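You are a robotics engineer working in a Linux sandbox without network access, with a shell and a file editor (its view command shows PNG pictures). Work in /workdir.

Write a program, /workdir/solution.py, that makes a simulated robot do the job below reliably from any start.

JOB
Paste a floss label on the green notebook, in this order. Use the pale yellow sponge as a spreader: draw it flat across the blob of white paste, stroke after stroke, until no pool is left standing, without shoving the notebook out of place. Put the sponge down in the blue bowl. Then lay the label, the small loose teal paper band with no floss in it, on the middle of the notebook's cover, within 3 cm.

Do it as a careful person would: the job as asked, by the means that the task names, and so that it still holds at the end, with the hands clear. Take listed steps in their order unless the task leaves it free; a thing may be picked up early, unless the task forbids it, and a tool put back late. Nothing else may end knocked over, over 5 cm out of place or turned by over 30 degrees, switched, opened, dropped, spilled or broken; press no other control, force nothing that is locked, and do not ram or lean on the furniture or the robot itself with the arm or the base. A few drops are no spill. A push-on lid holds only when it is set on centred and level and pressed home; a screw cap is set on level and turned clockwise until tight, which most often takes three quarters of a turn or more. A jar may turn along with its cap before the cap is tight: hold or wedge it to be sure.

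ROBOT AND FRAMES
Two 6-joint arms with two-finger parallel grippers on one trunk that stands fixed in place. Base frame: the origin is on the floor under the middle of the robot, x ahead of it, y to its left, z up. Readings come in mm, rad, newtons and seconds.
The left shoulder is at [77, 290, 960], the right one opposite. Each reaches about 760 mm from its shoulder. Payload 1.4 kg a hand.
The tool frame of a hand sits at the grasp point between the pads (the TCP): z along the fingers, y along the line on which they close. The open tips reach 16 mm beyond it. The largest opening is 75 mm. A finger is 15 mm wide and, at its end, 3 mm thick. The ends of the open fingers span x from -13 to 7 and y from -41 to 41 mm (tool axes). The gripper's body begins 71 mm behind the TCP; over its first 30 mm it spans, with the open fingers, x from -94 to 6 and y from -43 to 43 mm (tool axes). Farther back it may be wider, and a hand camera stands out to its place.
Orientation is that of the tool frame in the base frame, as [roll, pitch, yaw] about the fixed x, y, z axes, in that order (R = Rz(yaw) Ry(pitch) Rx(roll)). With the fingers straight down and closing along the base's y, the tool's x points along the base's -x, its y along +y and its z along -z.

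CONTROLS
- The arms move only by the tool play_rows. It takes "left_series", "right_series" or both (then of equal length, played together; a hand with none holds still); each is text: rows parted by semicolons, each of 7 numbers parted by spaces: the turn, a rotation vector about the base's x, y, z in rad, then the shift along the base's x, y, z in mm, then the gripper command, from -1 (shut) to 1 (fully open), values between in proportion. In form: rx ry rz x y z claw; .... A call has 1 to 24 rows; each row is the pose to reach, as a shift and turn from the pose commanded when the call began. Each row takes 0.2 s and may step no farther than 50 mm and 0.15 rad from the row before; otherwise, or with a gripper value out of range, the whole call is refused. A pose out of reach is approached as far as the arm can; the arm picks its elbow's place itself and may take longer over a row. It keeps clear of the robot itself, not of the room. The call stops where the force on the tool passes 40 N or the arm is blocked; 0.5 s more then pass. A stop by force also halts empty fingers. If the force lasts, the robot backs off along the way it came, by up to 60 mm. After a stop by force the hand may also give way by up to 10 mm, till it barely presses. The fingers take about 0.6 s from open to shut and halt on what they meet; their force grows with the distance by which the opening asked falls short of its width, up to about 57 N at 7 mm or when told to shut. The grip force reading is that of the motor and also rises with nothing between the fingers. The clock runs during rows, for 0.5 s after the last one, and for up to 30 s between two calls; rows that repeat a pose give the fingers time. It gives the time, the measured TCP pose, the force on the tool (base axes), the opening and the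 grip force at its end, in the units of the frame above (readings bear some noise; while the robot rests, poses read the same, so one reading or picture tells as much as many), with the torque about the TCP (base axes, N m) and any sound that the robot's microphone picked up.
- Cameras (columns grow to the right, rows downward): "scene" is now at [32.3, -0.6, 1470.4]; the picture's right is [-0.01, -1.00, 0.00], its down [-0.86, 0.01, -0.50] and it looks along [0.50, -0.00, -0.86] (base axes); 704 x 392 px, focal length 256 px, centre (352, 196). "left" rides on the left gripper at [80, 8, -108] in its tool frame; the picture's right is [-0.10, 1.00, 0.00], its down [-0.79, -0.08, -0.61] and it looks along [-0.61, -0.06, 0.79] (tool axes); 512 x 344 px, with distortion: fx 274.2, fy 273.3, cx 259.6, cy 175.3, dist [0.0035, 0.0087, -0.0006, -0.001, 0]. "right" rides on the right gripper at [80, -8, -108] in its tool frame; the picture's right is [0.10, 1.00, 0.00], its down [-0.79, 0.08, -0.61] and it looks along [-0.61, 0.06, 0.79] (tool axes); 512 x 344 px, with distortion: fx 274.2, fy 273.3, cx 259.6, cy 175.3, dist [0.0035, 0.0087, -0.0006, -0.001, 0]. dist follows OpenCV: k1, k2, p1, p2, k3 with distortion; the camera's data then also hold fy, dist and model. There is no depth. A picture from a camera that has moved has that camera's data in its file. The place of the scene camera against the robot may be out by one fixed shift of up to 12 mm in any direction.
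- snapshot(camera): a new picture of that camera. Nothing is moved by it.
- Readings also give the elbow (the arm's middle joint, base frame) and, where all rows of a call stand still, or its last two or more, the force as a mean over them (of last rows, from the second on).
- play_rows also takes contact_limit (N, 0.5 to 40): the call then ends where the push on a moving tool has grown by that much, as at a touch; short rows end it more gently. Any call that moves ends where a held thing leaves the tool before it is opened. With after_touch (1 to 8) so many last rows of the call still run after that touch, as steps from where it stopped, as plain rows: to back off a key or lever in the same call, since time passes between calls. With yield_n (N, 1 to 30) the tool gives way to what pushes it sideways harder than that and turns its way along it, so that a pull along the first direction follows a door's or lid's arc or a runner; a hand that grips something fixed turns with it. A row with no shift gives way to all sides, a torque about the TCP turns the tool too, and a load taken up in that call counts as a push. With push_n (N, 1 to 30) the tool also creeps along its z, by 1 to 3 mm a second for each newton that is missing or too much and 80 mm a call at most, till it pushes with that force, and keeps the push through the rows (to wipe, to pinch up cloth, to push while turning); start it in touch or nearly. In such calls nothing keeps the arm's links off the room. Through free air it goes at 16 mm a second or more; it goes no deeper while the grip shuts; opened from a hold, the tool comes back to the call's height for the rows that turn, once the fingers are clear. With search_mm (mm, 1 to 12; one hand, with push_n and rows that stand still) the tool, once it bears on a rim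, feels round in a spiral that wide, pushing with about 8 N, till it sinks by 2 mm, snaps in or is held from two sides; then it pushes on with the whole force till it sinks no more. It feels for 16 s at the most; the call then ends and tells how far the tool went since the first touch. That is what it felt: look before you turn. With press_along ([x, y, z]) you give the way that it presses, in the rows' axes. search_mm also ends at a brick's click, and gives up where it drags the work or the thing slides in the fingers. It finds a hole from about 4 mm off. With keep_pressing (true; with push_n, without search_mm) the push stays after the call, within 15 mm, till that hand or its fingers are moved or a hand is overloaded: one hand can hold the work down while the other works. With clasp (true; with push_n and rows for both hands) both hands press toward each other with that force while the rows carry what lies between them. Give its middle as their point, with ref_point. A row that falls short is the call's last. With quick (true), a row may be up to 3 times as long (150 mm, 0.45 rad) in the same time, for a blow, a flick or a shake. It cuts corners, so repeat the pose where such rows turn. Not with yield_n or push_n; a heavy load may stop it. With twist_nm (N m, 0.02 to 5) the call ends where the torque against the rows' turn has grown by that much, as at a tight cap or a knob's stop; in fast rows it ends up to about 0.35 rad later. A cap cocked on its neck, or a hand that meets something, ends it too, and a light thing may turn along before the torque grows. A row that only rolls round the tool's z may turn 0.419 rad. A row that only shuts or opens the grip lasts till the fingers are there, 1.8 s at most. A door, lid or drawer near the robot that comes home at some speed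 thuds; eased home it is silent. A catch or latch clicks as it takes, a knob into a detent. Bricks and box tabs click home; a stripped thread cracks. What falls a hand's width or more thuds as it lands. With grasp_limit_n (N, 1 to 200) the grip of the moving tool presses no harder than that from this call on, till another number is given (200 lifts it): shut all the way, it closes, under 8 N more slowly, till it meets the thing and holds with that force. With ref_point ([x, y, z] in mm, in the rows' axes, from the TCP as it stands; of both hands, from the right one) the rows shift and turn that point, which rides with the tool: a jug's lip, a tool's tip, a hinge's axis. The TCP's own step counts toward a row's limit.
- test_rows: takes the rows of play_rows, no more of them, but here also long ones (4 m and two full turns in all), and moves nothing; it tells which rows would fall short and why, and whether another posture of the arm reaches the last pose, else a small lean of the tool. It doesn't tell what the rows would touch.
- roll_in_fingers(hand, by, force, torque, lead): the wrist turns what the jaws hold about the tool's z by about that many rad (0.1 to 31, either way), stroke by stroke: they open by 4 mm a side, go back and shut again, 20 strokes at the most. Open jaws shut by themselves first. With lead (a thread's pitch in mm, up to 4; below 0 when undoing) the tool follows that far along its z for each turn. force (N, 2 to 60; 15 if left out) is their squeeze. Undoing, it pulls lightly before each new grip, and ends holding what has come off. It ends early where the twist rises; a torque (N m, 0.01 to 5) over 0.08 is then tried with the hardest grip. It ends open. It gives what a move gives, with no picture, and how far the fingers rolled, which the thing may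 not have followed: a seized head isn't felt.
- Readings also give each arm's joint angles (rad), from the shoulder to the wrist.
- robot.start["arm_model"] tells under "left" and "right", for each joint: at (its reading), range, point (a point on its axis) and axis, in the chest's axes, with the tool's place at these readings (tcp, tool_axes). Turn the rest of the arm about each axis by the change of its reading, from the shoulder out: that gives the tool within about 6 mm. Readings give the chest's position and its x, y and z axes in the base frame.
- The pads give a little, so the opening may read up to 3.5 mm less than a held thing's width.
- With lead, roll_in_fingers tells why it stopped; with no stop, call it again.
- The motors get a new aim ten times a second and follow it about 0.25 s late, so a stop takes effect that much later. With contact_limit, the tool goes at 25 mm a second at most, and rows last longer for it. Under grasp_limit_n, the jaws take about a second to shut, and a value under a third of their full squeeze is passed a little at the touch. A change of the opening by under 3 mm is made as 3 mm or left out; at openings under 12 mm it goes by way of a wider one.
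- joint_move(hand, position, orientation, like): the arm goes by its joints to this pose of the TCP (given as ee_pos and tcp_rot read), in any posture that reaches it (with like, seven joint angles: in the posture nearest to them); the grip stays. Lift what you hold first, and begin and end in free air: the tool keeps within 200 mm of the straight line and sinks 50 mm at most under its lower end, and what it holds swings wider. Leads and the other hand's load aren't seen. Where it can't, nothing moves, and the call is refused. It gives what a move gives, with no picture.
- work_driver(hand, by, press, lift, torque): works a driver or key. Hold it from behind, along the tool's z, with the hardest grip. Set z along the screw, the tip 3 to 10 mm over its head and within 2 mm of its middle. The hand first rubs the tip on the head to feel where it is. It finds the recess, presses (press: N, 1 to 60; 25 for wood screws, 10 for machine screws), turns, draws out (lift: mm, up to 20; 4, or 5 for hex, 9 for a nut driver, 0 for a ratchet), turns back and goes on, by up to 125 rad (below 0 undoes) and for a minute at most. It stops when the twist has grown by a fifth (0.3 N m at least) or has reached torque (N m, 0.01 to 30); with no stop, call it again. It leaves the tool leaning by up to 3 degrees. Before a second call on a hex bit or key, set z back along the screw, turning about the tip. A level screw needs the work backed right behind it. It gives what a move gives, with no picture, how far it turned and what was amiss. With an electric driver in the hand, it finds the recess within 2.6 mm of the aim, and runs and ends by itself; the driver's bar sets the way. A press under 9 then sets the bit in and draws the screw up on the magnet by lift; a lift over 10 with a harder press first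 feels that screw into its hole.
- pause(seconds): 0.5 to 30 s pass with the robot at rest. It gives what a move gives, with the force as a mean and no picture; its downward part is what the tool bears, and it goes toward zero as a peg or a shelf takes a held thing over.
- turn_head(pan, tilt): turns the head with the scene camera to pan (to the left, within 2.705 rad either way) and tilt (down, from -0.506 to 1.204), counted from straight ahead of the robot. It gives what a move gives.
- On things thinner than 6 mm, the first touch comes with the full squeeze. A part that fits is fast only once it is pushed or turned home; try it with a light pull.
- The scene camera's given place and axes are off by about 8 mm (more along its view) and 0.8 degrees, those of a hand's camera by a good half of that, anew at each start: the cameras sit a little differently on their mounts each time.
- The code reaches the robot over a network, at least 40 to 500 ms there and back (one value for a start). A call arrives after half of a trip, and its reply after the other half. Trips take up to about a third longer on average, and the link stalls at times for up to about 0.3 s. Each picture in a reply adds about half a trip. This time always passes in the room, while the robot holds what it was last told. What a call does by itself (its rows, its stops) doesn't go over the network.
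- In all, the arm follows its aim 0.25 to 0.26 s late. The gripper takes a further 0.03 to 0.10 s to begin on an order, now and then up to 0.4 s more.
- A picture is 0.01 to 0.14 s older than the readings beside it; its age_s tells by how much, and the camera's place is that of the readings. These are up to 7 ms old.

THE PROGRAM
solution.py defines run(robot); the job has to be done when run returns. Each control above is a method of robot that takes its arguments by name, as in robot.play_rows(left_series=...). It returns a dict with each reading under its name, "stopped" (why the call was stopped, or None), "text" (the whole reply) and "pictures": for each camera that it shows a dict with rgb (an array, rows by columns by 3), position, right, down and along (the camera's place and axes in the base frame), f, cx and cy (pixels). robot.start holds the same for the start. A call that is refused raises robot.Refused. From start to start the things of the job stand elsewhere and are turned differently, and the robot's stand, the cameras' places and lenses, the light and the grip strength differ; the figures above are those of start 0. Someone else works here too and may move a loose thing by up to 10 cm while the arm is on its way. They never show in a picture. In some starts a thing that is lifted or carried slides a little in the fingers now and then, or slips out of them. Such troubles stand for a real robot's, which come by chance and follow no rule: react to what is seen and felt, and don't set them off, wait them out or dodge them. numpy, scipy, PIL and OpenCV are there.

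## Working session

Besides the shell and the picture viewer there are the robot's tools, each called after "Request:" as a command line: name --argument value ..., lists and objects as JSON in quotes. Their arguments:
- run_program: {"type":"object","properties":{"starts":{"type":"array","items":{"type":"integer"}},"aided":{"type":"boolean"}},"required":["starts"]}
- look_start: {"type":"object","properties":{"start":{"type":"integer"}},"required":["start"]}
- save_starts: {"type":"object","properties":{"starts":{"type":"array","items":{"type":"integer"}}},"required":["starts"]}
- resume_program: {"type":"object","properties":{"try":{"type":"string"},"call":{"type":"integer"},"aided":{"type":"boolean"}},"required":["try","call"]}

Start 0 reads:
t: 0.0
left_ee_pos: [305.2, 132.3, 972.7]
left_tcp_rot: [-3.135, -0.002, 3.14]
left_wrist_force: [-0.9, 0.2, -0.4]
left_ft_torque: [-0.03, -0.05, -0.01]
left_finger_gap: 75.0
left_gripper_force: 0.2
left_joint angles: [0.522, 0.236, 0.0, 1.59, 1.314, 1.564, 0.52]
left_elbow: [131.1, 259.1, 1217.0]
right_ee_pos: [251.9, -475.8, 1008.2]
right_tcp_rot: [-3.126, -0.002, 3.138]
right_wrist_force: [-0.3, -1.1, -0.1]
right_ft_torque: [-0.02, 0.04, 0.02]
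right_finger_gap: 75.0
right_gripper_force: 0.1
right_joint angles: [-0.634, 0.08, 0.0, 1.63, 1.422, 1.583, -0.63]
right_elbow: [93.1, -324.0, 1222.9]
chest position: [0.1, -0.1, 960.1]
chest axes: [[1.0, -0.0002, 0.0], [0.0002, 1.0, 0.0], [0.0, 0.0, 1.0]]
head pan, tilt: [-0.009, 1.042]
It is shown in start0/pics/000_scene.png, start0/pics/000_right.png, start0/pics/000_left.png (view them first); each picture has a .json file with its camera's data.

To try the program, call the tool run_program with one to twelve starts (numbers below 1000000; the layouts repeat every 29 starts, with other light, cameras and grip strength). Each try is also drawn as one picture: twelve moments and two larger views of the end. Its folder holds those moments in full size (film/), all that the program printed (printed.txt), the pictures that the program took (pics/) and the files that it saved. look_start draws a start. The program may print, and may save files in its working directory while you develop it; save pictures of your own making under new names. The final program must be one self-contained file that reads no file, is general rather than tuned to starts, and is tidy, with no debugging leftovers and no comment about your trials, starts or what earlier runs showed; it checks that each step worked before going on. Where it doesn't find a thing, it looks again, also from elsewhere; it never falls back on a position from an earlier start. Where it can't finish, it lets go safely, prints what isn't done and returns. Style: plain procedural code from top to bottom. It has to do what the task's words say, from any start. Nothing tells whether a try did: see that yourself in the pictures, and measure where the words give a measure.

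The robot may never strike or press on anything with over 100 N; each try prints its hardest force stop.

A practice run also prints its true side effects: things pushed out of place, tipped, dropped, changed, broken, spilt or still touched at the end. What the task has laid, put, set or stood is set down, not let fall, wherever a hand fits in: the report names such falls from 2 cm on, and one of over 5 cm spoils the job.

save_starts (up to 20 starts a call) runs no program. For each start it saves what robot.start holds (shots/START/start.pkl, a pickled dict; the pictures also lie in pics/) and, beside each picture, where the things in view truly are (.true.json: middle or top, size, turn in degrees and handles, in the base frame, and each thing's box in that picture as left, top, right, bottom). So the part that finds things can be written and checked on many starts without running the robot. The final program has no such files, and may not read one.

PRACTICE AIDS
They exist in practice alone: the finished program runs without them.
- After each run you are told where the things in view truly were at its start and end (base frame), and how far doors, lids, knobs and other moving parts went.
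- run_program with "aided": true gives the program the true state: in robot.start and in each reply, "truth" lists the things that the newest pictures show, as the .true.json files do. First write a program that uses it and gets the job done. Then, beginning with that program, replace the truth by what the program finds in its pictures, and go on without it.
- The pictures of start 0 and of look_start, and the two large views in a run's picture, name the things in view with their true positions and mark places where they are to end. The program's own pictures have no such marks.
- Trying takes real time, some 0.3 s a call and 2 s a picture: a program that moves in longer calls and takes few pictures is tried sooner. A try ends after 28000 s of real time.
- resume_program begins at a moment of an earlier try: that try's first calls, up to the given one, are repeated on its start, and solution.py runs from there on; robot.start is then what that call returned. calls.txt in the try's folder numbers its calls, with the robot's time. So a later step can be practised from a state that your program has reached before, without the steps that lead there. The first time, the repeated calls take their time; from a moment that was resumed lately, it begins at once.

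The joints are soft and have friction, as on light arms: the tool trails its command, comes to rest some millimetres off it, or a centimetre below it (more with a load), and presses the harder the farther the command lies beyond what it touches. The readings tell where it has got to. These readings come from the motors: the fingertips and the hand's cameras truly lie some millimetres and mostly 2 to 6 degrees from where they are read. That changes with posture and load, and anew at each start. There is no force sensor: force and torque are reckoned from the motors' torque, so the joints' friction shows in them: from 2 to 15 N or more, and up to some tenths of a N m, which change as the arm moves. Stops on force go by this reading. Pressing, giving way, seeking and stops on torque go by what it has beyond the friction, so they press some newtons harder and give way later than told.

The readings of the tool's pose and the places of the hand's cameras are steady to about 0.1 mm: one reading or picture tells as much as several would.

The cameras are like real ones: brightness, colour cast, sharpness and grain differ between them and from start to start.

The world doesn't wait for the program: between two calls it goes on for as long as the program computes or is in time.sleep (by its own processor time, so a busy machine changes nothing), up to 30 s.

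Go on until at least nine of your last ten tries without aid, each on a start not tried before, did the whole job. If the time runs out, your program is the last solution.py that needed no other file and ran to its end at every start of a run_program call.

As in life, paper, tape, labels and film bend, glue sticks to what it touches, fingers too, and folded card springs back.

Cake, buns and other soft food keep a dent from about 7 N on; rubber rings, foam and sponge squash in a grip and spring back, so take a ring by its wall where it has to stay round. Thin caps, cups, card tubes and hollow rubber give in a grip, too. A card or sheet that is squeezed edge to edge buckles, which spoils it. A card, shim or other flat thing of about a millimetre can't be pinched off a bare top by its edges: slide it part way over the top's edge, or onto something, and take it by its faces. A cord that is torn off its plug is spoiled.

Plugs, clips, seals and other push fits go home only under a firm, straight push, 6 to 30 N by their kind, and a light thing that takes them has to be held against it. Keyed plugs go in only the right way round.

```bash
cd /workdir; ls -laR . | head -50; cat start0/pics/*.json; nproc; free -g; python3 -V
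```

```text
.:
total 16
drwxr-xr-x  4 agent agent 4096 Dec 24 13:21 .
drwxr-xr-x 22 root  root  4096 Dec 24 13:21 ..
drwxr-xr-x  2 agent agent 4096 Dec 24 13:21 pics
drwxr-xr-x  3 agent agent 4096 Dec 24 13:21 start0

./pics:
total 8
drwxr-xr-x 2 agent agent 4096 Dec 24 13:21 .
drwxr-xr-x 4 agent agent 4096 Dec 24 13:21 ..

./start0:
total 12
drwxr-xr-x 3 agent agent 4096 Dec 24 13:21 .
drwxr-xr-x 4 agent agent 4096 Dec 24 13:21 ..
drwxr-xr-x 2 agent agent 4096 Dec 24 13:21 pics

./start0/pics:
total 808
drwxr-xr-x 2 agent agent   4096 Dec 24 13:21 .
drwxr-xr-x 3 agent agent   4096 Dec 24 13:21 ..
-rw-r--r-- 1 agent agent    275 Jan  1  1970 000_left.json
-rw-r--r-- 1 agent agent 243579 Jan  1  1970 000_left.png
-rw-r--r-- 1 agent agent    275 Jan  1  1970 000_right.json
-rw-r--r-- 1 agent agent 201561 Jan  1  1970 000_right.png
-rw-r--r-- 1 agent agent    192 Jan  1  1970 000_scene.json
-rw-r--r-- 1 agent agent 352408 Jan  1  1970 000_scene.png
{"position": [225.2, 141.7, 1080.4], "right": [0.0991, 0.9951, -0.0071], "down": [0.7875, -0.0741, 0.6118], "along": [0.6082, -0.0662, -0.791], "f": 274.2, "cx": 259.6, "cy": 175.3, "fy": 273.3, "dist": [0.0035, 0.0087, -0.0006, -0.001, 0], "model": "radial", "age_s": 0.051}{"position": [171.6, -481.0, 1116.0], "right": [-0.0954, 0.9953, -0.0144], "down": [0.7873, 0.0844, 0.6108], "along": [0.6091, 0.047, -0.7917], "f": 274.2, "cx": 259.6, "cy": 175.3, "fy": 273.3, "dist": [0.0035, 0.0087, -0.0006, -0.001, 0], "model": "radial", "age_s": 0.053}{"position": [32.3, -0.6, 1470.4], "right": [-0.0087, -1.0, 0.0], "down": [-0.8636, 0.0075, -0.5041], "along": [0.5041, -0.0044, -0.8637], "f": 256.3, "cx": 352.0, "cy": 196.0, "age_s": 0.036}2
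               total        used        free      shared  buff/cache   available
Mem:               3           0           3           0           0           3
Swap:              0           0           0
Python 3.13.15
```

View /workdir/start0/pics/000_scene.png

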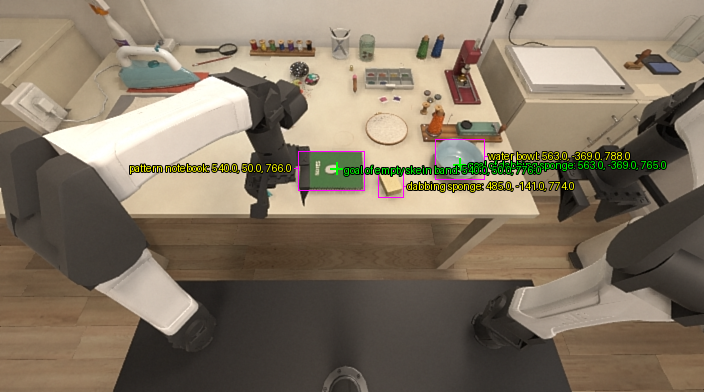

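View /workdir/start0/pics/000_right.png

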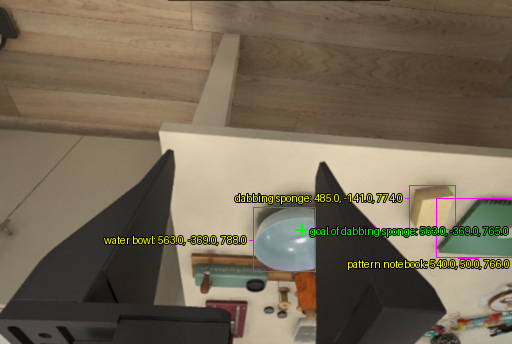

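View /workdir/start0/pics/000_left.png

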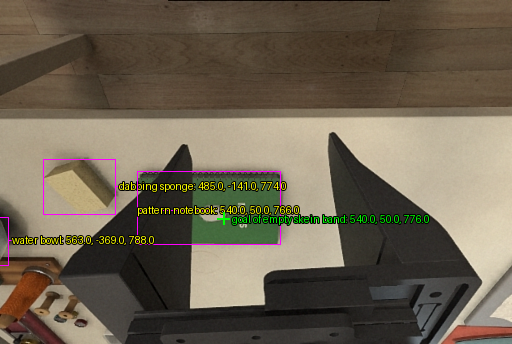

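Request:
save_starts --starts '[0,1,2,3,4,5,6,7,8,9,10,11,12,13,14,15,16,17,18,19]'

```text
shots/0: start.pkl, pics/000_scene.true.json, pics/000_right.true.json, pics/000_left.true.json
shots/1: start.pkl, pics/000_scene.true.json, pics/000_right.true.json, pics/000_left.true.json
shots/2: start.pkl, pics/000_scene.true.json, pics/000_right.true.json, pics/000_left.true.json
shots/3: start.pkl, pics/000_scene.true.json, pics/000_right.true.json, pics/000_left.true.json
shots/4: start.pkl, pics/000_scene.true.json, pics/000_right.true.json, pics/000_left.true.json
shots/5: start.pkl, pics/000_scene.true.json, pics/000_right.true.json, pics/000_left.true.json
shots/6: start.pkl, pics/000_scene.true.json, pics/000_right.true.json, pics/000_left.true.json
shots/7: start.pkl, pics/000_scene.true.json, pics/000_right.true.json, pics/000_left.true.json
shots/8: start.pkl, pics/000_scene.true.json, pics/000_right.true.json, pics/000_left.true.json
shots/9: start.pkl, pics/000_scene.true.json, pics/000_right.true.json, pics/000_left.true.json
shots/10: start.pkl, pics/000_scene.true.json, pics/000_right.true.json, pics/000_left.true.json
shots/11: start.pkl, pics/000_scene.true.json, pics/000_right.true.json, pics/000_left.true.json
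shots/12: start.pkl, pics/000_scene.true.json, pics/000_right.true.json, pics/000_left.true.json
shots/13: start.pkl, pics/000_scene.true.json, pics/000_right.true.json, pics/000_left.true.json
shots/14: start.pkl, pics/000_scene.true.json, pics/000_right.true.json, pics/000_left.true.json
shots/15: start.pkl, pics/000_scene.true.json, pics/000_right.true.json, pics/000_left.true.json
shots/16: start.pkl, pics/000_scene.true.json, pics/000_right.true.json, pics/000_left.true.json
shots/17: start.pkl, pics/000_scene.true.json, pics/000_right.true.json, pics/000_left.true.json
shots/18: start.pkl, pics/000_scene.true.json, pics/000_right.true.json, pics/000_left.true.json
shots/19: start.pkl, pics/000_scene.true.json, pics/000_right.true.json, pics/000_left.true.json
```

Request:
look_start --start 1

```text
t: 0.0
left_ee_pos: [320.5, 98.6, 972.4]
left_tcp_rot: [3.136, 0.004, -3.14]
left_wrist_force: [-0.4, -0.7, -0.5]
left_ft_torque: [0.04, 0.0, 0.01]
left_finger_gap: 75.1
left_gripper_force: 0.1
left_joint angles: [0.588, 0.36, 0.0, 1.429, 1.353, 1.578, 0.59]
left_elbow: [154.1, 237.0, 1207.2]
right_ee_pos: [297.9, -150.1, 997.5]
right_tcp_rot: [3.138, -0.002, 3.14]
right_wrist_force: [-0.4, -0.8, 0.7]
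right_ft_torque: [0.03, -0.03, -0.02]
right_finger_gap: 75.1
right_gripper_force: 0.1
right_joint angles: [0.487, 0.182, 0.0, 1.559, 1.401, 1.566, 0.487]
right_elbow: [120.0, -268.0, 1220.3]
chest position: [-0.0, 0.2, 960.0]
chest axes: [[1.0, -0.0002, 0.0], [0.0002, 1.0, 0.0], [0.0, 0.0, 1.0]]
head pan, tilt: [-0.148, 1.042]
pictures: runs/002_start1/pics/000_scene.png, runs/002_start1/pics/000_right.png, runs/002_start1/pics/000_left.png
```

View /workdir/runs/002_start1/pics/000_scene.png

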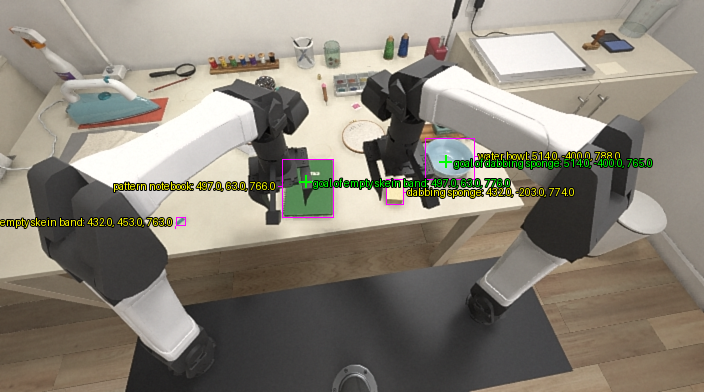

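```bash
cd /workdir; ls -R shots/0; cat shots/0/pics/*.true.json; echo; cat shots/1/pics/*.true.json; python3 -c "
import pickle
s=pickle.load(open('shots/0/start.pkl','rb'))
for k,v in s.items():
    if k=='pictures':
        for c,p in v.items(): print(c,{a:(b if a!='rgb' else b.shape) for a,b in p.items()})
    else: print(k,repr(v))
"
```

```text
shots/0:
pics
start.pkl

shots/0/pics:
000_left.json
000_left.png
000_left.true.json
000_right.json
000_right.png
000_right.true.json
000_scene.json
000_scene.png
000_scene.true.json
{"time_s": 0.0, "things": [{"name": "dabbing sponge", "centre": [485.0, -141.0, 774.0], "corners": [[525.0, -153.0, 770.0], [511.0, -108.0, 779.0], [444.0, -130.0, 778.0], [458.0, -174.0, 769.0]], "top_z": 788.0, "box": [43, 159, 115, 214]}, {"name": "water bowl", "top": [563.0, -369.0, 765.0], "size": [73.0, 73.0], "yaw": 86.0}, {"name": "pattern notebook", "centre": [540.0, 50.0, 766.0], "size": [155.0, 210.0, 13.0], "yaw": 0.0, "tilt": 0, "foot_top_z": [760.0, 773.0], "box": [137, 171, 280, 244]}, {"name": "water bowl", "centre": [563.0, -369.0, 788.0], "size": [156.0, 152.0, 56.0], "yaw": 86.0, "tilt": 0, "foot_top_z": [760.0, 816.0], "box": [-3, 217, 8, 265]}]}{"time_s": 0.0, "things": [{"name": "dabbing sponge", "centre": [485.0, -141.0, 774.0], "corners": [[525.0, -153.0, 770.0], [511.0, -108.0, 779.0], [444.0, -130.0, 778.0], [458.0, -174.0, 769.0]], "top_z": 788.0, "box": [409, 185, 455, 229]}, {"name": "water bowl", "top": [563.0, -369.0, 765.0], "size": [73.0, 73.0], "yaw": 86.0}, {"name": "pattern notebook", "centre": [540.0, 50.0, 766.0], "size": [155.0, 210.0, 13.0], "yaw": 0.0, "tilt": 0, "foot_top_z": [760.0, 773.0], "box": [436, 198, 521, 257]}, {"name": "water bowl", "centre": [563.0, -369.0, 788.0], "size": [156.0, 152.0, 56.0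], "yaw": 86.0, "tilt": 0, "foot_top_z": [760.0, 816.0], "box": [253, 207, 315, 271]}]}{"time_s": 0.0, "things": [{"name": "dabbing sponge", "centre": [485.0, -141.0, 774.0], "corners": [[525.0, -153.0, 770.0], [511.0, -108.0, 779.0], [444.0, -130.0, 778.0], [458.0, -174.0, 769.0]], "top_z": 788.0, "box": [378, 170, 403, 197]}, {"name": "water bowl", "top": [563.0, -369.0, 765.0], "size": [73.0, 73.0], "yaw": 86.0}, {"name": "pattern notebook", "centre": [540.0, 50.0, 766.0], "size": [155.0, 210.0, 13.0], "yaw": 0.0, "tilt": 0, "foot_top_z": [760.0, 773.0], "box": [298, 151, 364, 190]}, {"name": "water bowl", "centre": [563.0, -369.0, 788.0], "size": [156.0, 152.0, 56.0], "yaw": 86.0, "tilt": 0, "foot_top_z": [760.0, 816.0], "box": [435, 139, 484, 179]}]}
{"time_s": 0.0, "things": [{"name": "dabbing sponge", "centre": [432.0, -203.0, 774.0], "corners": [[471.0, -188.0, 769.0], [403.0, -173.0, 770.0], [393.0, -218.0, 779.0], [461.0, -233.0, 778.0]], "top_z": 788.0, "box": [-3, 119, 61, 182]}, {"name": "water bowl", "top": [514.0, -400.0, 765.0], "size": [73.0, 73.0], "yaw": -155.0}, {"name": "empty skein band", "centre": [432.0, 453.0, 763.0], "size": [29.0, 20.0, 6.0], "yaw": 115.0, "tilt": 0, "foot_top_z": [760.0, 766.0], "box": [504, 119, 521, 135]}, {"name": "pattern notebook", "centre": [497.0, 63.0, 766.0], "size": [155.0, 210.0, 13.0], "yaw": -97.0, "tilt": 0, "foot_top_z": [760.0, 773.0], "box": [172, 108, 294, 225]}, {"name": "water bowl", "centre": [514.0, -400.0, 788.0], "size": [156.0, 152.0, 56.0], "yaw": -155.0, "tilt": 0, "foot_top_z": [760.0, 816.0]}, {"name": "floss cone", "centre": [665.0, -320.0, 824.0], "size": [48.0, 47.0, 96.0], "yaw": -90.0, "tilt": 0, "foot_top_z": [776.0, 872.0], "box": [-4, 251, 51, 312]}]}{"time_s": 0.0, "things": [{"name": "dabbing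 sponge", "centre": [432.0, -203.0, 774.0], "corners": [[471.0, -188.0, 769.0], [403.0, -173.0, 770.0], [393.0, -218.0, 779.0], [461.0, -233.0, 778.0]], "top_z": 788.0, "box": [190, 107, 233, 170]}, {"name": "water bowl", "top": [514.0, -400.0, 765.0], "size": [73.0, 73.0], "yaw": -155.0}, {"name": "empty skein band", "centre": [432.0, 453.0, 763.0], "size": [29.0, 20.0, 6.0], "yaw": 115.0, "tilt": 0, "foot_top_z": [760.0, 766.0]}, {"name": "pattern notebook", "centre": [497.0, 63.0, 766.0], "size": [155.0, 210.0, 13.0], "yaw": -97.0, "tilt": 0, "foot_top_z": [760.0, 773.0], "box": [305, 120, 451, 226]}, {"name": "water bowl", "centre": [514.0, -400.0, 788.0], "size": [156.0, 152.0, 56.0], "yaw": -155.0, "tilt": 0, "foot_top_z": [760.0, 816.0], "box": [-3, 137, 123, 227]}, {"name": "floss cone", "centre": [665.0, -320.0, 824.0], "size": [48.0, 47.0, 96.0], "yaw": -90.0, "tilt": 0, "foot_top_z": [776.0, 872.0]}]}{"time_s": 0.0, "things": [{"name": "dabbing sponge", "centre": [432.0, -203.0, 774.0], "corners": [[471.0, -188.0, 769.0], [403.0, -173.0, 770.0], [393.0, -218.0, 779.0], [461.0, -233.0, 778.0]], "top_z": 788.0, "box": [386, 179, 403, 204]}, {"name": "water bowl", "top": [514.0, -400.0, 765.0], "size": [73.0, 73.0], "yaw": -155.0}, {"name": "empty skein band", "centre": [432.0, 453.0, 763.0], "size": [29.0, 20.0, 6.0], "yaw": 115.0, "tilt": 0, "foot_top_z": [760.0, 766.0], "box": [176, 217, 185, 225]}, {"name": "pattern notebook", "centre": [497.0, 63.0, 766.0], "size": [155.0, 210.0, 13.0], "yaw": -97.0, "tilt": 0, "foot_top_z": [760.0, 773.0], "box": [282, 159, 333, 217]}, {"name": "water bowl", "centre": [514.0, -400.0, 788.0], "size": [156.0, 152.0, 56.0], "yaw": -155.0, "tilt": 0, "foot_top_z": [760.0, 816.0], "box": [425, 138, 474, 179]}, {"name": "floss cone",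 "centre": [665.0, -320.0, 824.0], "size": [48.0, 47.0, 96.0], "yaw": -90.0, "tilt": 0, "foot_top_z": [776.0, 872.0]}]}stopped None
text 't: 0.0\nleft_ee_pos: [305.2, 132.3, 972.7]\nleft_tcp_rot: [-3.135, -0.002, 3.14]\nleft_wrist_force: [-0.9, 0.2, -0.4]\nleft_ft_torque: [-0.03, -0.05, -0.01]\nleft_finger_gap: 75.0\nleft_gripper_force: 0.2\nleft_joint angles: [0.522, 0.236, 0.0, 1.59, 1.314, 1.564, 0.52]\nleft_elbow: [131.1, 259.1, 1217.0]\nright_ee_pos: [251.9, -475.8, 1008.2]\nright_tcp_rot: [-3.126, -0.002, 3.138]\nright_wrist_force: [-0.3, -1.1, -0.1]\nright_ft_torque: [-0.02, 0.04, 0.02]\nright_finger_gap: 75.0\nright_gripper_force: 0.1\nright_joint angles: [-0.634, 0.08, 0.0, 1.63, 1.422, 1.583, -0.63]\nright_elbow: [93.1, -324.0, 1222.9]\nchest position: [0.1, -0.1, 960.1]\nchest axes: [[1.0, -0.0002, 0.0], [0.0002, 1.0, 0.0], [0.0, 0.0, 1.0]]\nhead pan, tilt: [-0.009, 1.042]'
t 0.0
left_ee_pos [305.2, 132.3, 972.7]
left_tcp_rot [-3.135, -0.002, 3.14]
left_wrist_force [-0.9, 0.2, -0.4]
left_ft_torque [-0.03, -0.05, -0.01]
left_finger_gap 75.0
left_gripper_force 0.2
left_joint angles [0.522, 0.236, 0.0, 1.59, 1.314, 1.564, 0.52]
left_elbow [131.1, 259.1, 1217.0]
right_ee_pos [251.9, -475.8, 1008.2]
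right_tcp_rot [-3.126, -0.002, 3.138]
right_wrist_force [-0.3, -1.1, -0.1]
right_ft_torque [-0.02, 0.04, 0.02]
right_finger_gap 75.0
right_gripper_force 0.1
right_joint angles [-0.634, 0.08, 0.0, 1.63, 1.422, 1.583, -0.63]
right_elbow [93.1, -324.0, 1222.9]
chest position [0.1, -0.1, 960.1]
chest axes [[1.0, -0.0002, 0.0], [0.0002, 1.0, 0.0], [0.0, 0.0, 1.0]]
head pan, tilt [-0.009, 1.042]
scene {'position': array([ 3.2300e+01, -6.0000e-01,  1.4704e+03]), 'right': array([-0.0087, -1.    ,  0.    ]), 'down': array([-0.8636,  0.0075, -0.5041]), 'along': array([ 0.5041, -0.0044, -0.8637]), 'f': 256.3, 'cx': 352.0, 'cy': 196.0, 'age_s': 0.036, 'rgb': (392, 704, 3)}
right {'position': array([ 171.6, -481. , 1116. ]), 'right': array([-0.0954,  0.9953, -0.0144]), 'down': array([0.7873, 0.0844, 0.6108]), 'along': array([ 0.6091,  0.047 , -0.7917]), 'f': 274.2, 'cx': 259.6, 'cy': 175.3, 'fy': 273.3, 'dist': array([ 0.0035,  0.0087, -0.0006, -0.001 ,  0.    ]), 'model': 'radial', 'age_s': 0.053, 'rgb': (344, 512, 3)}
left {'position': array([ 225.2,  141.7, 1080.4]), 'right': array([ 0.0991,  0.9951, -0.0071]), 'down': array([ 0.7875, -0.0741,  0.6118]), 'along': array([ 0.6082, -0.0662, -0.791 ]), 'f': 274.2, 'cx': 259.6, 'cy': 175.3, 'fy': 273.3, 'dist': array([ 0.0035,  0.0087, -0.0006, -0.001 ,  0.    ]), 'model': 'radial', 'age_s': 0.051, 'rgb': (344, 512, 3)}
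arm_model {'left': {'at': [0.52203, 0.23579, 0.0, 1.59069, 1.31353, 1.56312, 0.51976], 'range': [[-2.58309, 3.01942], [-1.53589, 2.05949], [0.0, 0.0], [0.03491, 3.05433], [-1.53589, 1.53589], [0.03491, 3.10669], [-2.05949, 2.05949]], 'point': [[60.0, 300.0, -40.9], [77.3, 290.0, 0.0], [77.3, 290.0, 0.0], [130.8, 259.3, 256.7], [349.4, 133.5, 252.8], [383.8, 113.8, 178.9], [349.5, 133.2, 143.5]], 'axis': [[0.0, 0.0, -1.0], [0.4986, 0.8668, 0.0], [0.0, 0.0, 0.0], [0.4986, 0.8668, 0.0], [0.4986, 0.8668, 0.0], [0.8668, -0.4986, 0.0018], [0.0023, 0.0075, 1.0]], 'slides': [False, False, False, False, False, False, False], 'tcp': [305.1, 132.3, 12.6], 'tool_axes': [[-1.0, 0.0022, 0.0023], [0.0022, 1.0, -0.0076], [-0.0023, -0.0075, -1.0]]}, 'right': {'at': [-0.63321, 0.08098, 0.0, 1.62996, 1.42332, 1.58371, -0.63024], 'range': [[-2.58309, 3.01942], [-1.53589, 2.05949], [0.0, 0.0], [0.03491, 3.05433], [-1.53589, 1.53589], [0.03491, 3.10669], [-2.05949, 2.05949]], 'point': [[60.0, -300.0, -40.9], [76.1, -311.8, 0.0], [76.1, -311.8, 0.0], [93.3, -324.4, 263.1], [295.7, -473.0, 288.3], [327.9, -496.7, 214.6], [296.0, -473.8, 179.0]], 'axis': [[0.0, 0.0, 1.0], [0.5918, 0.8061, 0.0], [0.0, 0.0, 0.0], [0.5918, 0.8061, 0.0], [0.5918, 0.8061, 0.0], [-0.8061, 0.5917, -0.0074], [-0.0017, -0.0149, -0.9999]], 'slides': [False, False, False, False, False, False, False], 'tcp': [251.8, -475.6, 48.1], 'tool_axes': [[-1.0, 0.003, 0.0017], [0.003, 0.9999, -0.0149], [-0.0017, -0.0149, -0.9999]]}}
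```

```bash
cd /workdir; cat > tab.py <<'E'
import json,pickle,glob
for s in range(29):
    try: st=pickle.load(open(f'shots/{s}/start.pkl','rb'))
    except: continue
    th={}
    for f in glob.glob(f'shots/{s}/pics/*.true.json'):
        for t in json.load(open(f))['things']:
            if 'centre' in t: th[t['name']]=t
    print(s,'L',st['left_ee_pos'],'R',st['right_ee_pos'],st['head pan, tilt'], st['pictures']['scene']['f'], st['pictures']['scene']['position'])
    for n,t in th.items(): print('   ',n,t['centre'],t.get('size'),t.get('yaw'),t.get('tilt'),t.get('foot_top_z'),t.get('corners',''),t.get('top_z',''))
E
python3 tab.py
python3 -c "
from PIL import Image
for k in range(0,20,6):
    ims=[Image.open(f'shots/{s}/pics/000_scene.png') for s in range(k,min(k+6,20))]
    W=Image.new('RGB',(704*2,392*3))
    for i,im in enumerate(ims): W.paste(im,((i%2)*704,(i//2)*392))
    W.save(f'/tmp/m{k}.png')
"
```

```text
0 L [305.2, 132.3, 972.7] R [251.9, -475.8, 1008.2] [-0.009, 1.042] 256.3 [ 3.2300e+01 -6.0000e-01  1.4704e+03]
    dabbing sponge [485.0, -141.0, 774.0] None None None None [[525.0, -153.0, 770.0], [511.0, -108.0, 779.0], [444.0, -130.0, 778.0], [458.0, -174.0, 769.0]] 788.0
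    pattern notebook [540.0, 50.0, 766.0] [155.0, 210.0, 13.0] 0.0 0 [760.0, 773.0]  
    water bowl [563.0, -369.0, 788.0] [156.0, 152.0, 56.0] 86.0 0 [760.0, 816.0]  
1 L [320.5, 98.6, 972.4] R [297.9, -150.1, 997.5] [-0.148, 1.042] 263.9 [  31.5  -11.6 1470.5]
    dabbing sponge [432.0, -203.0, 774.0] None None None None [[471.0, -188.0, 769.0], [403.0, -173.0, 770.0], [393.0, -218.0, 779.0], [461.0, -233.0, 778.0]] 788.0
    empty skein band [432.0, 453.0, 763.0] [29.0, 20.0, 6.0] 115.0 0 [760.0, 766.0]  
    pattern notebook [497.0, 63.0, 766.0] [155.0, 210.0, 13.0] -97.0 0 [760.0, 773.0]  
    water bowl [514.0, -400.0, 788.0] [156.0, 152.0, 56.0] -155.0 0 [760.0, 816.0]  
    floss cone [665.0, -320.0, 824.0] [48.0, 47.0, 96.0] -90.0 0 [776.0, 872.0]  
2 L [314.0, 119.4, 972.9] R [340.0, -199.2, 972.5] [0.195, 0.852] 284.9 [  45.1   18.  1486.8]
    dabbing sponge [412.0, -122.0, 774.0] None None None None [[448.0, -101.0, 779.0], [407.0, -80.0, 770.0], [376.0, -143.0, 769.0], [417.0, -164.0, 778.0]] 788.0
    empty skein band [419.0, 325.0, 763.0] [29.0, 20.0, 6.0] 45.0 0 [760.0, 766.0]  
    pattern notebook [540.0, 50.0, 766.0] [155.0, 210.0, 13.0] 0.0 0 [760.0, 773.0]  
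    water bowl [588.0, -386.0, 788.0] [156.0, 152.0, 56.0] -98.0 0 [760.0, 816.0]  
    floss cone [715.0, -320.0, 824.0] [48.0, 47.0, 96.0] -90.0 0 [776.0, 872.0]  
    practice hoop [740.0, -148.0, 765.0] [158.0, 169.0, 11.0] -70.0 0 [760.0, 771.0]  
3 L [320.7, 96.5, 972.9] R [242.3, -484.4, 970.0] [-0.042, 0.838] 303.6 [  47.8   -3.9 1488.2]
    dabbing sponge [465.0, -183.0, 774.0] None None None None [[505.0, -196.0, 779.0], [461.0, -141.0, 778.0], [425.0, -170.0, 778.0], [469.0, -225.0, 770.0]] 788.0
    empty skein band [503.0, 347.0, 763.0] [29.0, 20.0, 6.0] 106.0 0 [760.0, 766.0]  
    pattern notebook [481.0, -8.0, 766.0] [155.0, 210.0, 13.0] 175.0 0 [760.0, 773.0]  
    water bowl [494.0, -438.0, 788.0] [156.0, 152.0, 56.0] -54.0 0 [760.0, 816.0]  
    winder crank [634.0, -580.0, 823.0] None None None None  
4 L [311.1, 115.2, 972.5] R [314.7, -107.4, 972.4] [0.119, 1.19] 316.4 [  18.5    7.7 1459.9]
    dabbing sponge [394.0, -89.0, 774.0] None None None None [[433.0, -105.0, 769.0], [424.0, -60.0, 778.0], [355.0, -73.0, 779.0], [364.0, -118.0, 770.0]] 788.0
    empty skein band [531.0, 306.0, 763.0] [29.0, 20.0, 6.0] 179.0 0 [760.0, 766.0]  
    pattern notebook [440.0, 100.0, 766.0] [155.0, 210.0, 13.0] 0.0 0 [760.0, 773.0]  
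    water bowl [400.0, -322.0, 788.0] [156.0, 152.0, 56.0] 159.0 0 [760.0, 816.0]  
    floss cone [615.0, -270.0, 824.0] [48.0, 47.0, 96.0] -90.0 0 [776.0, 872.0]  
    practice hoop [640.0, -98.0, 765.0] [158.0, 169.0, 11.0] -70.0 0 [760.0, 771.0]  
    winder chuck [615.0, -380.0, 806.0] None None None None  
5 L [268.9, 45.5, 973.3] R [337.3, -204.4, 972.4] [-0.019, 1.049] 296.2 [ 3.1700e+01 -1.4000e+00  1.4699e+03]
    dabbing sponge [380.0, -185.0, 774.0] None None None None [[420.0, -172.0, 769.0], [384.0, -143.0, 778.0], [340.0, -198.0, 779.0], [376.0, -227.0, 770.0]] 788.0
    empty skein band [381.0, 227.0, 763.0] [29.0, 20.0, 6.0] 103.0 0 [760.0, 766.0]  
    pattern notebook [471.0, 3.0, 766.0] [155.0, 210.0, 13.0] 172.0 0 [760.0, 773.0]  
    water bowl [446.0, -373.0, 788.0] [156.0, 152.0, 56.0] -50.0 0 [760.0, 816.0]  
    floss cone [665.0, -370.0, 824.0] [48.0, 47.0, 96.0] -90.0 0 [776.0, 872.0]  
    practice hoop [690.0, -198.0, 765.0] [158.0, 169.0, 11.0] -70.0 0 [760.0, 771.0]  
6 L [297.8, 145.9, 973.2] R [253.6, -472.7, 971.0] [-0.147, 0.887] 293.5 [  43.5  -13.3 1483.6]
    dabbing sponge [498.0, -110.0, 774.0] None None None None [[537.0, -125.0, 778.0], [528.0, -80.0, 778.0], [459.0, -95.0, 779.0], [468.0, -140.0, 779.0]] 788.0
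    empty skein band [400.0, 214.0, 763.0] [29.0, 20.0, 6.0] 21.0 0 [760.0, 766.0]  
    pattern notebook [540.0, 45.0, 766.0] [155.0, 210.0, 13.0] 2.0 0 [760.0, 773.0]  
    water bowl [449.0, -322.0, 788.0] [156.0, 152.0, 56.0] -107.0 0 [760.0, 816.0]  
7 L [312.4, 121.8, 972.6] R [245.1, -482.8, 970.3] [-0.34, 1.105] 245.8 [  22.7  -24.3 1465.7]
    dabbing sponge [414.0, -132.0, 774.0] None None None None [[439.0, -99.0, 770.0], [393.0, -95.0, 779.0], [388.0, -166.0, 778.0], [435.0, -169.0, 769.0]] 788.0
    empty skein band [406.0, 193.0, 763.0] [29.0, 20.0, 6.0] 41.0 0 [760.0, 766.0]  
    pattern notebook [440.0, 50.0, 766.0] [155.0, 210.0, 13.0] 0.0 0 [760.0, 773.0]  
    water bowl [467.0, -386.0, 788.0] [156.0, 152.0, 56.0] 32.0 0 [760.0, 816.0]  
    winder crank [584.0, -530.0, 823.0] None None None None  
    winder chuck [615.0, -430.0, 806.0] None None None None  
    floss cone [615.0, -320.0, 824.0] [48.0, 47.0, 96.0] -90.0 0 [776.0, 872.0]  
8 L [312.8, 120.7, 972.5] R [305.4, -131.7, 972.6] [-0.08, 1.201] 305.8 [  17.9   -5.1 1459.2]
    dabbing sponge [382.0, -104.0, 774.0] None None None None [[421.0, -88.0, 769.0], [351.0, -75.0, 770.0], [343.0, -121.0, 779.0], [413.0, -133.0, 778.0]] 788.0
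    empty skein band [304.0, 411.0, 763.0] [29.0, 20.0, 6.0] 60.0 0 [760.0, 766.0]  
    pattern notebook [440.0, 50.0, 766.0] [155.0, 210.0, 13.0] 0.0 0 [760.0, 773.0]  
    water bowl [362.0, -363.0, 788.0] [156.0, 152.0, 56.0] -52.0 0 [760.0, 816.0]  
    practice hoop [640.0, -148.0, 765.0] [158.0, 169.0, 11.0] -70.0 0 [760.0, 771.0]  
    floss cone [615.0, -320.0, 824.0] [48.0, 47.0, 96.0] -90.0 0 [776.0, 872.0]  
9 L [318.8, 97.1, 973.5] R [308.2, -125.1, 972.6] [-0.038, 0.862] 236.4 [  46.1   -3.5 1485.8]
    dabbing sponge [367.0, -119.0, 774.0] None None None None [[408.0, -127.0, 778.0], [358.0, -78.0, 779.0], [326.0, -111.0, 770.0], [376.0, -160.0, 769.0]] 788.0
    empty skein band [465.0, 315.0, 763.0] [29.0, 20.0, 6.0] 10.0 0 [760.0, 766.0]  
    pattern notebook [490.0, 50.0, 766.0] [155.0, 210.0, 13.0] 0.0 0 [760.0, 773.0]  
    water bowl [428.0, -388.0, 788.0] [156.0, 152.0, 56.0] 7.0 0 [760.0, 816.0]  
    practice hoop [690.0, -148.0, 765.0] [158.0, 169.0, 11.0] -70.0 0 [760.0, 771.0]  
    floss cone [665.0, -320.0, 824.0] [48.0, 47.0, 96.0] -90.0 0 [776.0, 872.0]  
10 L [264.7, 64.3, 998.5] R [305.9, -247.6, 972.3] [-0.499, 0.941] 245.9 [  29.9  -41.4 1478.8]
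    dabbing sponge [351.0, -219.0, 774.0] None None None None [[393.0, -215.0, 778.0], [330.0, -182.0, 770.0], [309.0, -224.0, 779.0], [372.0, -256.0, 778.0]] 788.0
    empty skein band [504.0, 179.0, 763.0] [29.0, 20.0, 6.0] -95.0 0 [760.0, 766.0]  
    pattern notebook [440.0, 0.0, 766.0] [155.0, 210.0, 13.0] 0.0 0 [760.0, 773.0]  
    water bowl [354.0, -407.0, 788.0] [156.0, 152.0, 56.0] 153.0 0 [760.0, 816.0]  
    floss cone [615.0, -370.0, 824.0] [48.0, 47.0, 96.0] -90.0 0 [776.0, 872.0]  
    practice hoop [640.0, -198.0, 765.0] [158.0, 169.0, 11.0] -70.0 0 [760.0, 771.0]  
    winder chuck [615.0, -480.0, 806.0] None None None None  
11 L [262.3, 80.3, 1002.4] R [340.4, -249.1, 972.3] [-0.248, 0.96] 261.1 [  36.4  -20.8 1477.2]
    dabbing sponge [317.0, -200.0, 774.0] None None None None [[359.0, -199.0, 770.0], [332.0, -161.0, 779.0], [275.0, -201.0, 778.0], [301.0, -239.0, 769.0]] 788.0
    empty skein band [299.0, 224.0, 763.0] [29.0, 20.0, 6.0] -141.0 0 [760.0, 766.0]  
    pattern notebook [440.0, 50.0, 766.0] [155.0, 210.0, 13.0] 0.0 0 [760.0, 773.0]  
    water bowl [407.0, -394.0, 788.0] [156.0, 152.0, 56.0] 141.0 0 [760.0, 816.0]  
    floss cone [615.0, -320.0, 824.0] [48.0, 47.0, 96.0] -90.0 0 [776.0, 872.0]  
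    winder chuck [615.0, -430.0, 806.0] None None None None  
    practice hoop [640.0, -148.0, 765.0] [158.0, 169.0, 11.0] -70.0 0 [760.0, 771.0]  
    winder crank [584.0, -530.0, 823.0] None None None None  
    empty spool [730.0, -305.0, 780.0] [30.0, 29.0, 40.0] -90.0 0 [760.0, 800.0]  
12 L [311.2, 117.4, 972.9] R [256.8, -89.5, 1001.1] [-0.147, 0.972] 290.3 [  37.2  -12.3 1476.3]
    dabbing sponge [371.0, -125.0, 774.0] None None None None [[411.0, -139.0, 770.0], [369.0, -83.0, 769.0], [331.0, -111.0, 778.0], [373.0, -167.0, 779.0]] 788.0
    empty skein band [491.0, 397.0, 763.0] [29.0, 20.0, 6.0] -82.0 0 [760.0, 766.0]  
    pattern notebook [440.0, 50.0, 766.0] [155.0, 210.0, 13.0] 0.0 0 [760.0, 773.0]  
    water bowl [430.0, -363.0, 788.0] [156.0, 152.0, 56.0] 97.0 0 [760.0, 816.0]  
    practice hoop [640.0, -148.0, 765.0] [158.0, 169.0, 11.0] -70.0 0 [760.0, 771.0]  
13 L [293.0, 159.5, 972.4] R [308.9, -123.4, 972.5] [-0.005, 1.026] 314.7 [ 3.3600e+01 -5.0000e-01  1.4717e+03]
    dabbing sponge [329.0, -161.0, 774.0] None None None None [[370.0, -170.0, 779.0], [321.0, -120.0, 778.0], [288.0, -152.0, 769.0], [337.0, -202.0, 770.0]] 788.0
    empty skein band [466.0, 430.0, 763.0] [29.0, 20.0, 6.0] -168.0 0 [760.0, 766.0]  
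    pattern notebook [440.0, 50.0, 766.0] [155.0, 210.0, 13.0] 0.0 0 [760.0, 773.0]  
    water bowl [390.0, -331.0, 788.0] [156.0, 152.0, 56.0] -50.0 0 [760.0, 816.0]  
    practice hoop [640.0, -148.0, 765.0] [158.0, 169.0, 11.0] -70.0 0 [760.0, 771.0]  
    floss cone [615.0, -320.0, 824.0] [48.0, 47.0, 96.0] -90.0 0 [776.0, 872.0]  
14 L [267.1, 52.3, 993.2] R [234.1, -491.0, 1011.7] [-0.363, 0.869] 308.1 [  39.7  -32.6 1485.3]
    dabbing sponge [520.0, -177.0, 774.0] None None None None [[562.0, -175.0, 778.0], [535.0, -138.0, 778.0], [478.0, -179.0, 770.0], [505.0, -216.0, 779.0]] 788.0
    empty skein band [583.0, 138.0, 763.0] [29.0, 20.0, 6.0] -160.0 0 [760.0, 766.0]  
    pattern notebook [540.0, 0.0, 766.0] [155.0, 210.0, 13.0] 0.0 0 [760.0, 773.0]  
    water bowl [510.0, -393.0, 788.0] [156.0, 152.0, 56.0] -49.0 0 [760.0, 816.0]  
15 L [292.9, 160.9, 972.4] R [321.0, -92.1, 973.1] [0.33, 1.201] 246.0 [  14.6   20.7 1459.2]
    dabbing sponge [417.0, -79.0, 774.0] None None None None [[457.0, -66.0, 779.0], [421.0, -37.0, 770.0], [377.0, -92.0, 769.0], [413.0, -121.0, 778.0]] 788.0
    empty skein band [336.0, 266.0, 763.0] [29.0, 20.0, 6.0] -44.0 0 [760.0, 766.0]  
    pattern notebook [440.0, 100.0, 766.0] [155.0, 210.0, 13.0] 0.0 0 [760.0, 773.0]  
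    water bowl [408.0, -316.0, 788.0] [156.0, 152.0, 56.0] -116.0 0 [760.0, 816.0]  
    practice hoop [640.0, -98.0, 765.0] [158.0, 169.0, 11.0] -70.0 0 [760.0, 771.0]  
    floss cone [615.0, -270.0, 824.0] [48.0, 47.0, 96.0] -90.0 0 [776.0, 872.0]  
    winder chuck [615.0, -380.0, 806.0] None None None None  
16 L [322.0, 89.8, 973.2] R [249.0, -479.1, 1012.8] [-0.031, 0.787] 238.1 [  51.    -3.1 1492.9]
    dabbing sponge [474.0, -236.0, 774.0] None None None None [[515.0, -225.0, 778.0], [448.0, -203.0, 779.0], [433.0, -247.0, 770.0], [500.0, -269.0, 769.0]] 788.0
    empty skein band [416.0, 324.0, 763.0] [29.0, 20.0, 6.0] 95.0 0 [760.0, 766.0]  
    pattern notebook [540.0, 50.0, 766.0] [155.0, 210.0, 13.0] 0.0 0 [760.0, 773.0]  
    water bowl [569.0, -396.0, 788.0] [156.0, 152.0, 56.0] 138.0 0 [760.0, 816.0]  
17 L [305.3, 131.4, 972.8] R [299.1, -148.5, 972.6] [0.017, 1.047] 278.6 [3.1800e+01 1.3000e+00 1.4701e+03]
    dabbing sponge [423.0, -129.0, 774.0] None None None None [[465.0, -124.0, 778.0], [402.0, -93.0, 779.0], [381.0, -134.0, 770.0], [444.0, -166.0, 769.0]] 788.0
    empty skein band [395.0, 211.0, 763.0] [29.0, 20.0, 6.0] -19.0 0 [760.0, 766.0]  
    pattern notebook [540.0, 50.0, 766.0] [155.0, 210.0, 13.0] 0.0 0 [760.0, 773.0]  
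    water bowl [511.0, -332.0, 788.0] [156.0, 152.0, 56.0] 74.0 0 [760.0, 816.0]  
18 L [246.8, 115.4, 1024.6] R [315.9, -105.8, 972.6] [0.147, 1.023] 258.7 [  33.1   11.7 1472. ]
    dabbing sponge [366.0, -111.0, 774.0] None None None None [[408.0, -105.0, 770.0], [377.0, -71.0, 779.0], [324.0, -117.0, 778.0], [354.0, -152.0, 769.0]] 788.0
    empty skein band [440.0, 343.0, 763.0] [29.0, 20.0, 6.0] 133.0 0 [760.0, 766.0]  
    pattern notebook [490.0, 50.0, 766.0] [155.0, 210.0, 13.0] 0.0 0 [760.0, 773.0]  
    water bowl [500.0, -356.0, 788.0] [156.0, 152.0, 56.0] 83.0 0 [760.0, 816.0]  
    practice hoop [690.0, -148.0, 765.0] [158.0, 169.0, 11.0] -70.0 0 [760.0, 771.0]  
    floss cone [665.0, -320.0, 824.0] [48.0, 47.0, 96.0] -90.0 0 [776.0, 872.0]  
19 L [320.1, 100.5, 972.2] R [294.6, -156.6, 972.1] [0.126, 1.121] 289.0 [  24.9    8.9 1464.6]
    dabbing sponge [408.0, -193.0, 774.0] None None None None [[445.0, -212.0, 779.0], [440.0, -166.0, 770.0], [371.0, -174.0, 769.0], [375.0, -220.0, 778.0]] 788.0
    empty skein band [554.0, 237.0, 763.0] [29.0, 20.0, 6.0] -4.0 0 [760.0, 766.0]  
    pattern notebook [490.0, 0.0, 766.0] [155.0, 210.0, 13.0] 0.0 0 [760.0, 773.0]  
    water bowl [473.0, -337.0, 788.0] [156.0, 152.0, 56.0] -4.0 0 [760.0, 816.0]  
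    practice hoop [690.0, -198.0, 765.0] [158.0, 169.0, 11.0] -70.0 0 [760.0, 771.0]  
```

View /tmp/m0.png

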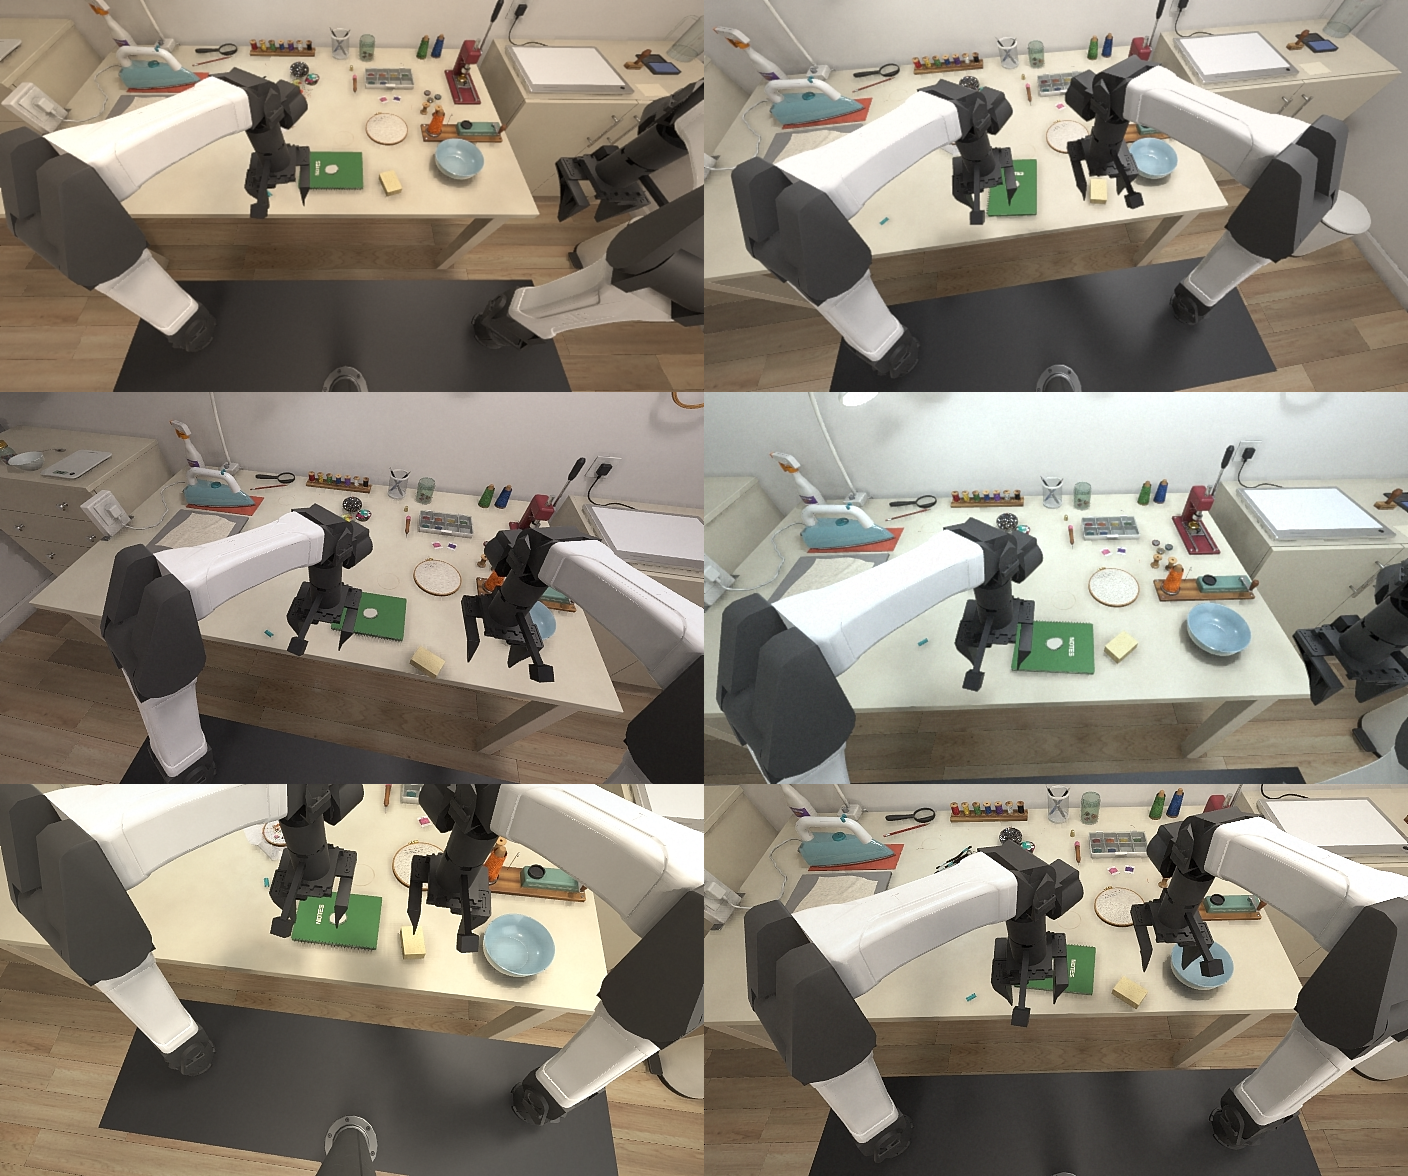

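View /tmp/m6.png

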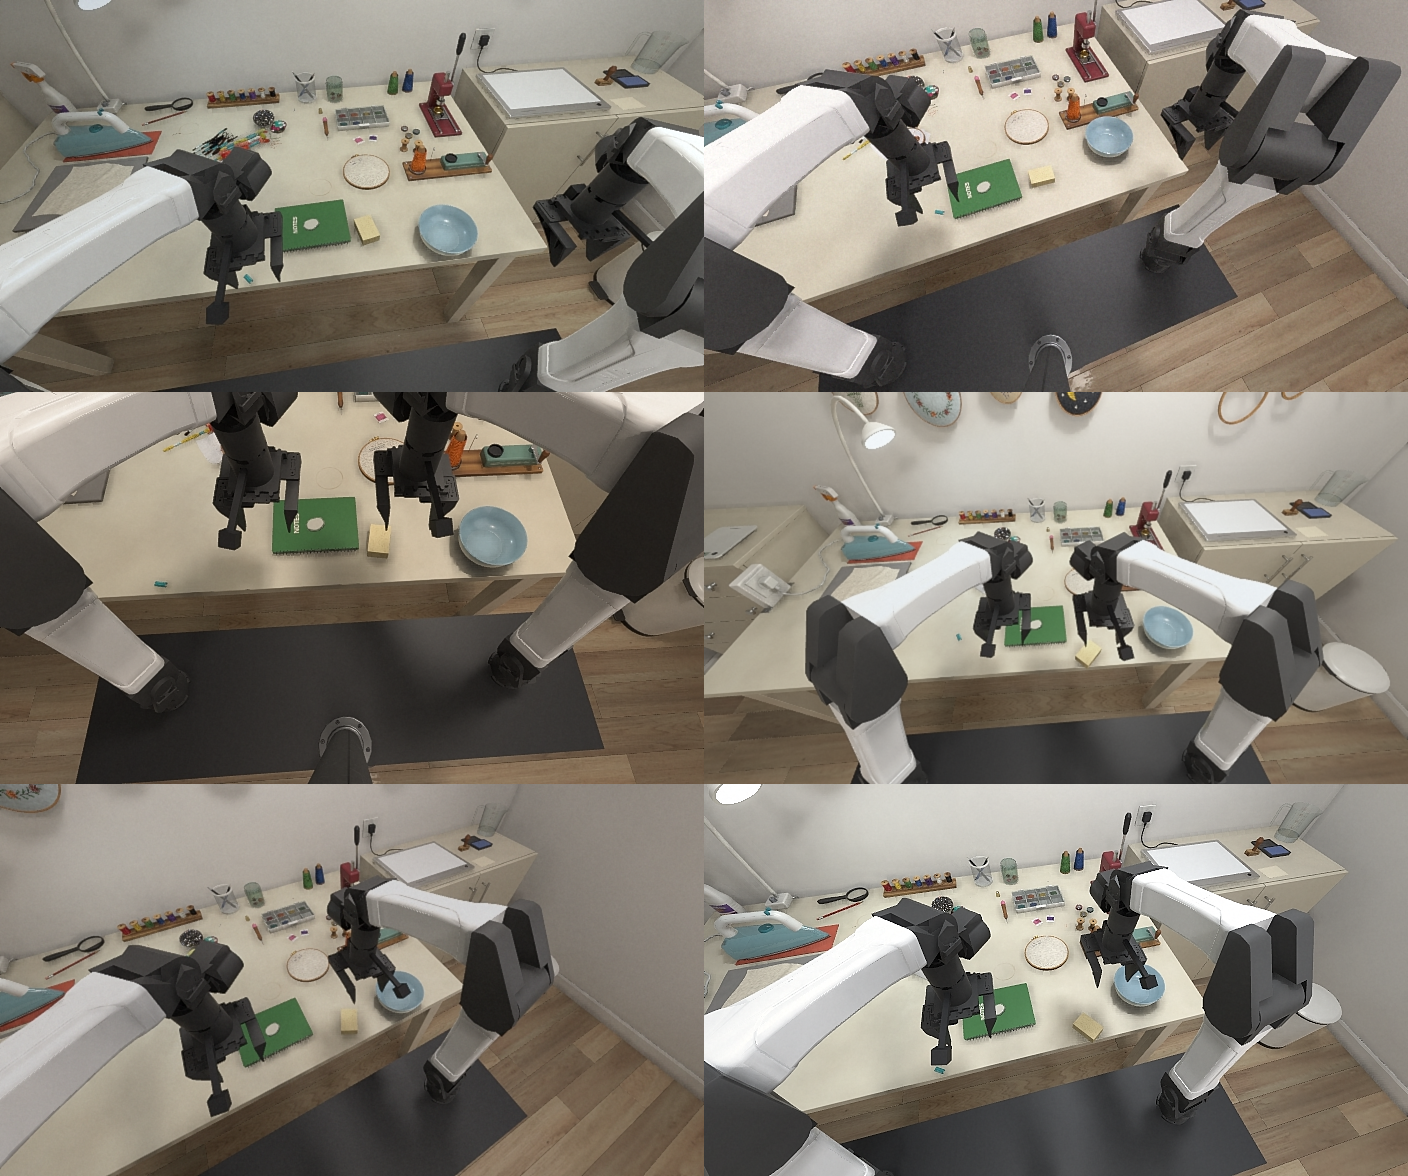

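```bash
cd /workdir; python3 -c "
from PIL import Image
W=Image.new('RGB',(512*3,344*4))
for i,s in enumerate(range(1,7)):
    for j,c in enumerate(['left','right']):
        im=Image.open(f'shots/{s}/pics/000_{c}.png'); k=i*2+j
        W.paste(im,((k%3)*512,(k//3)*344))
W.save('/tmp/h.png')
"
```

```text
(no output)
```

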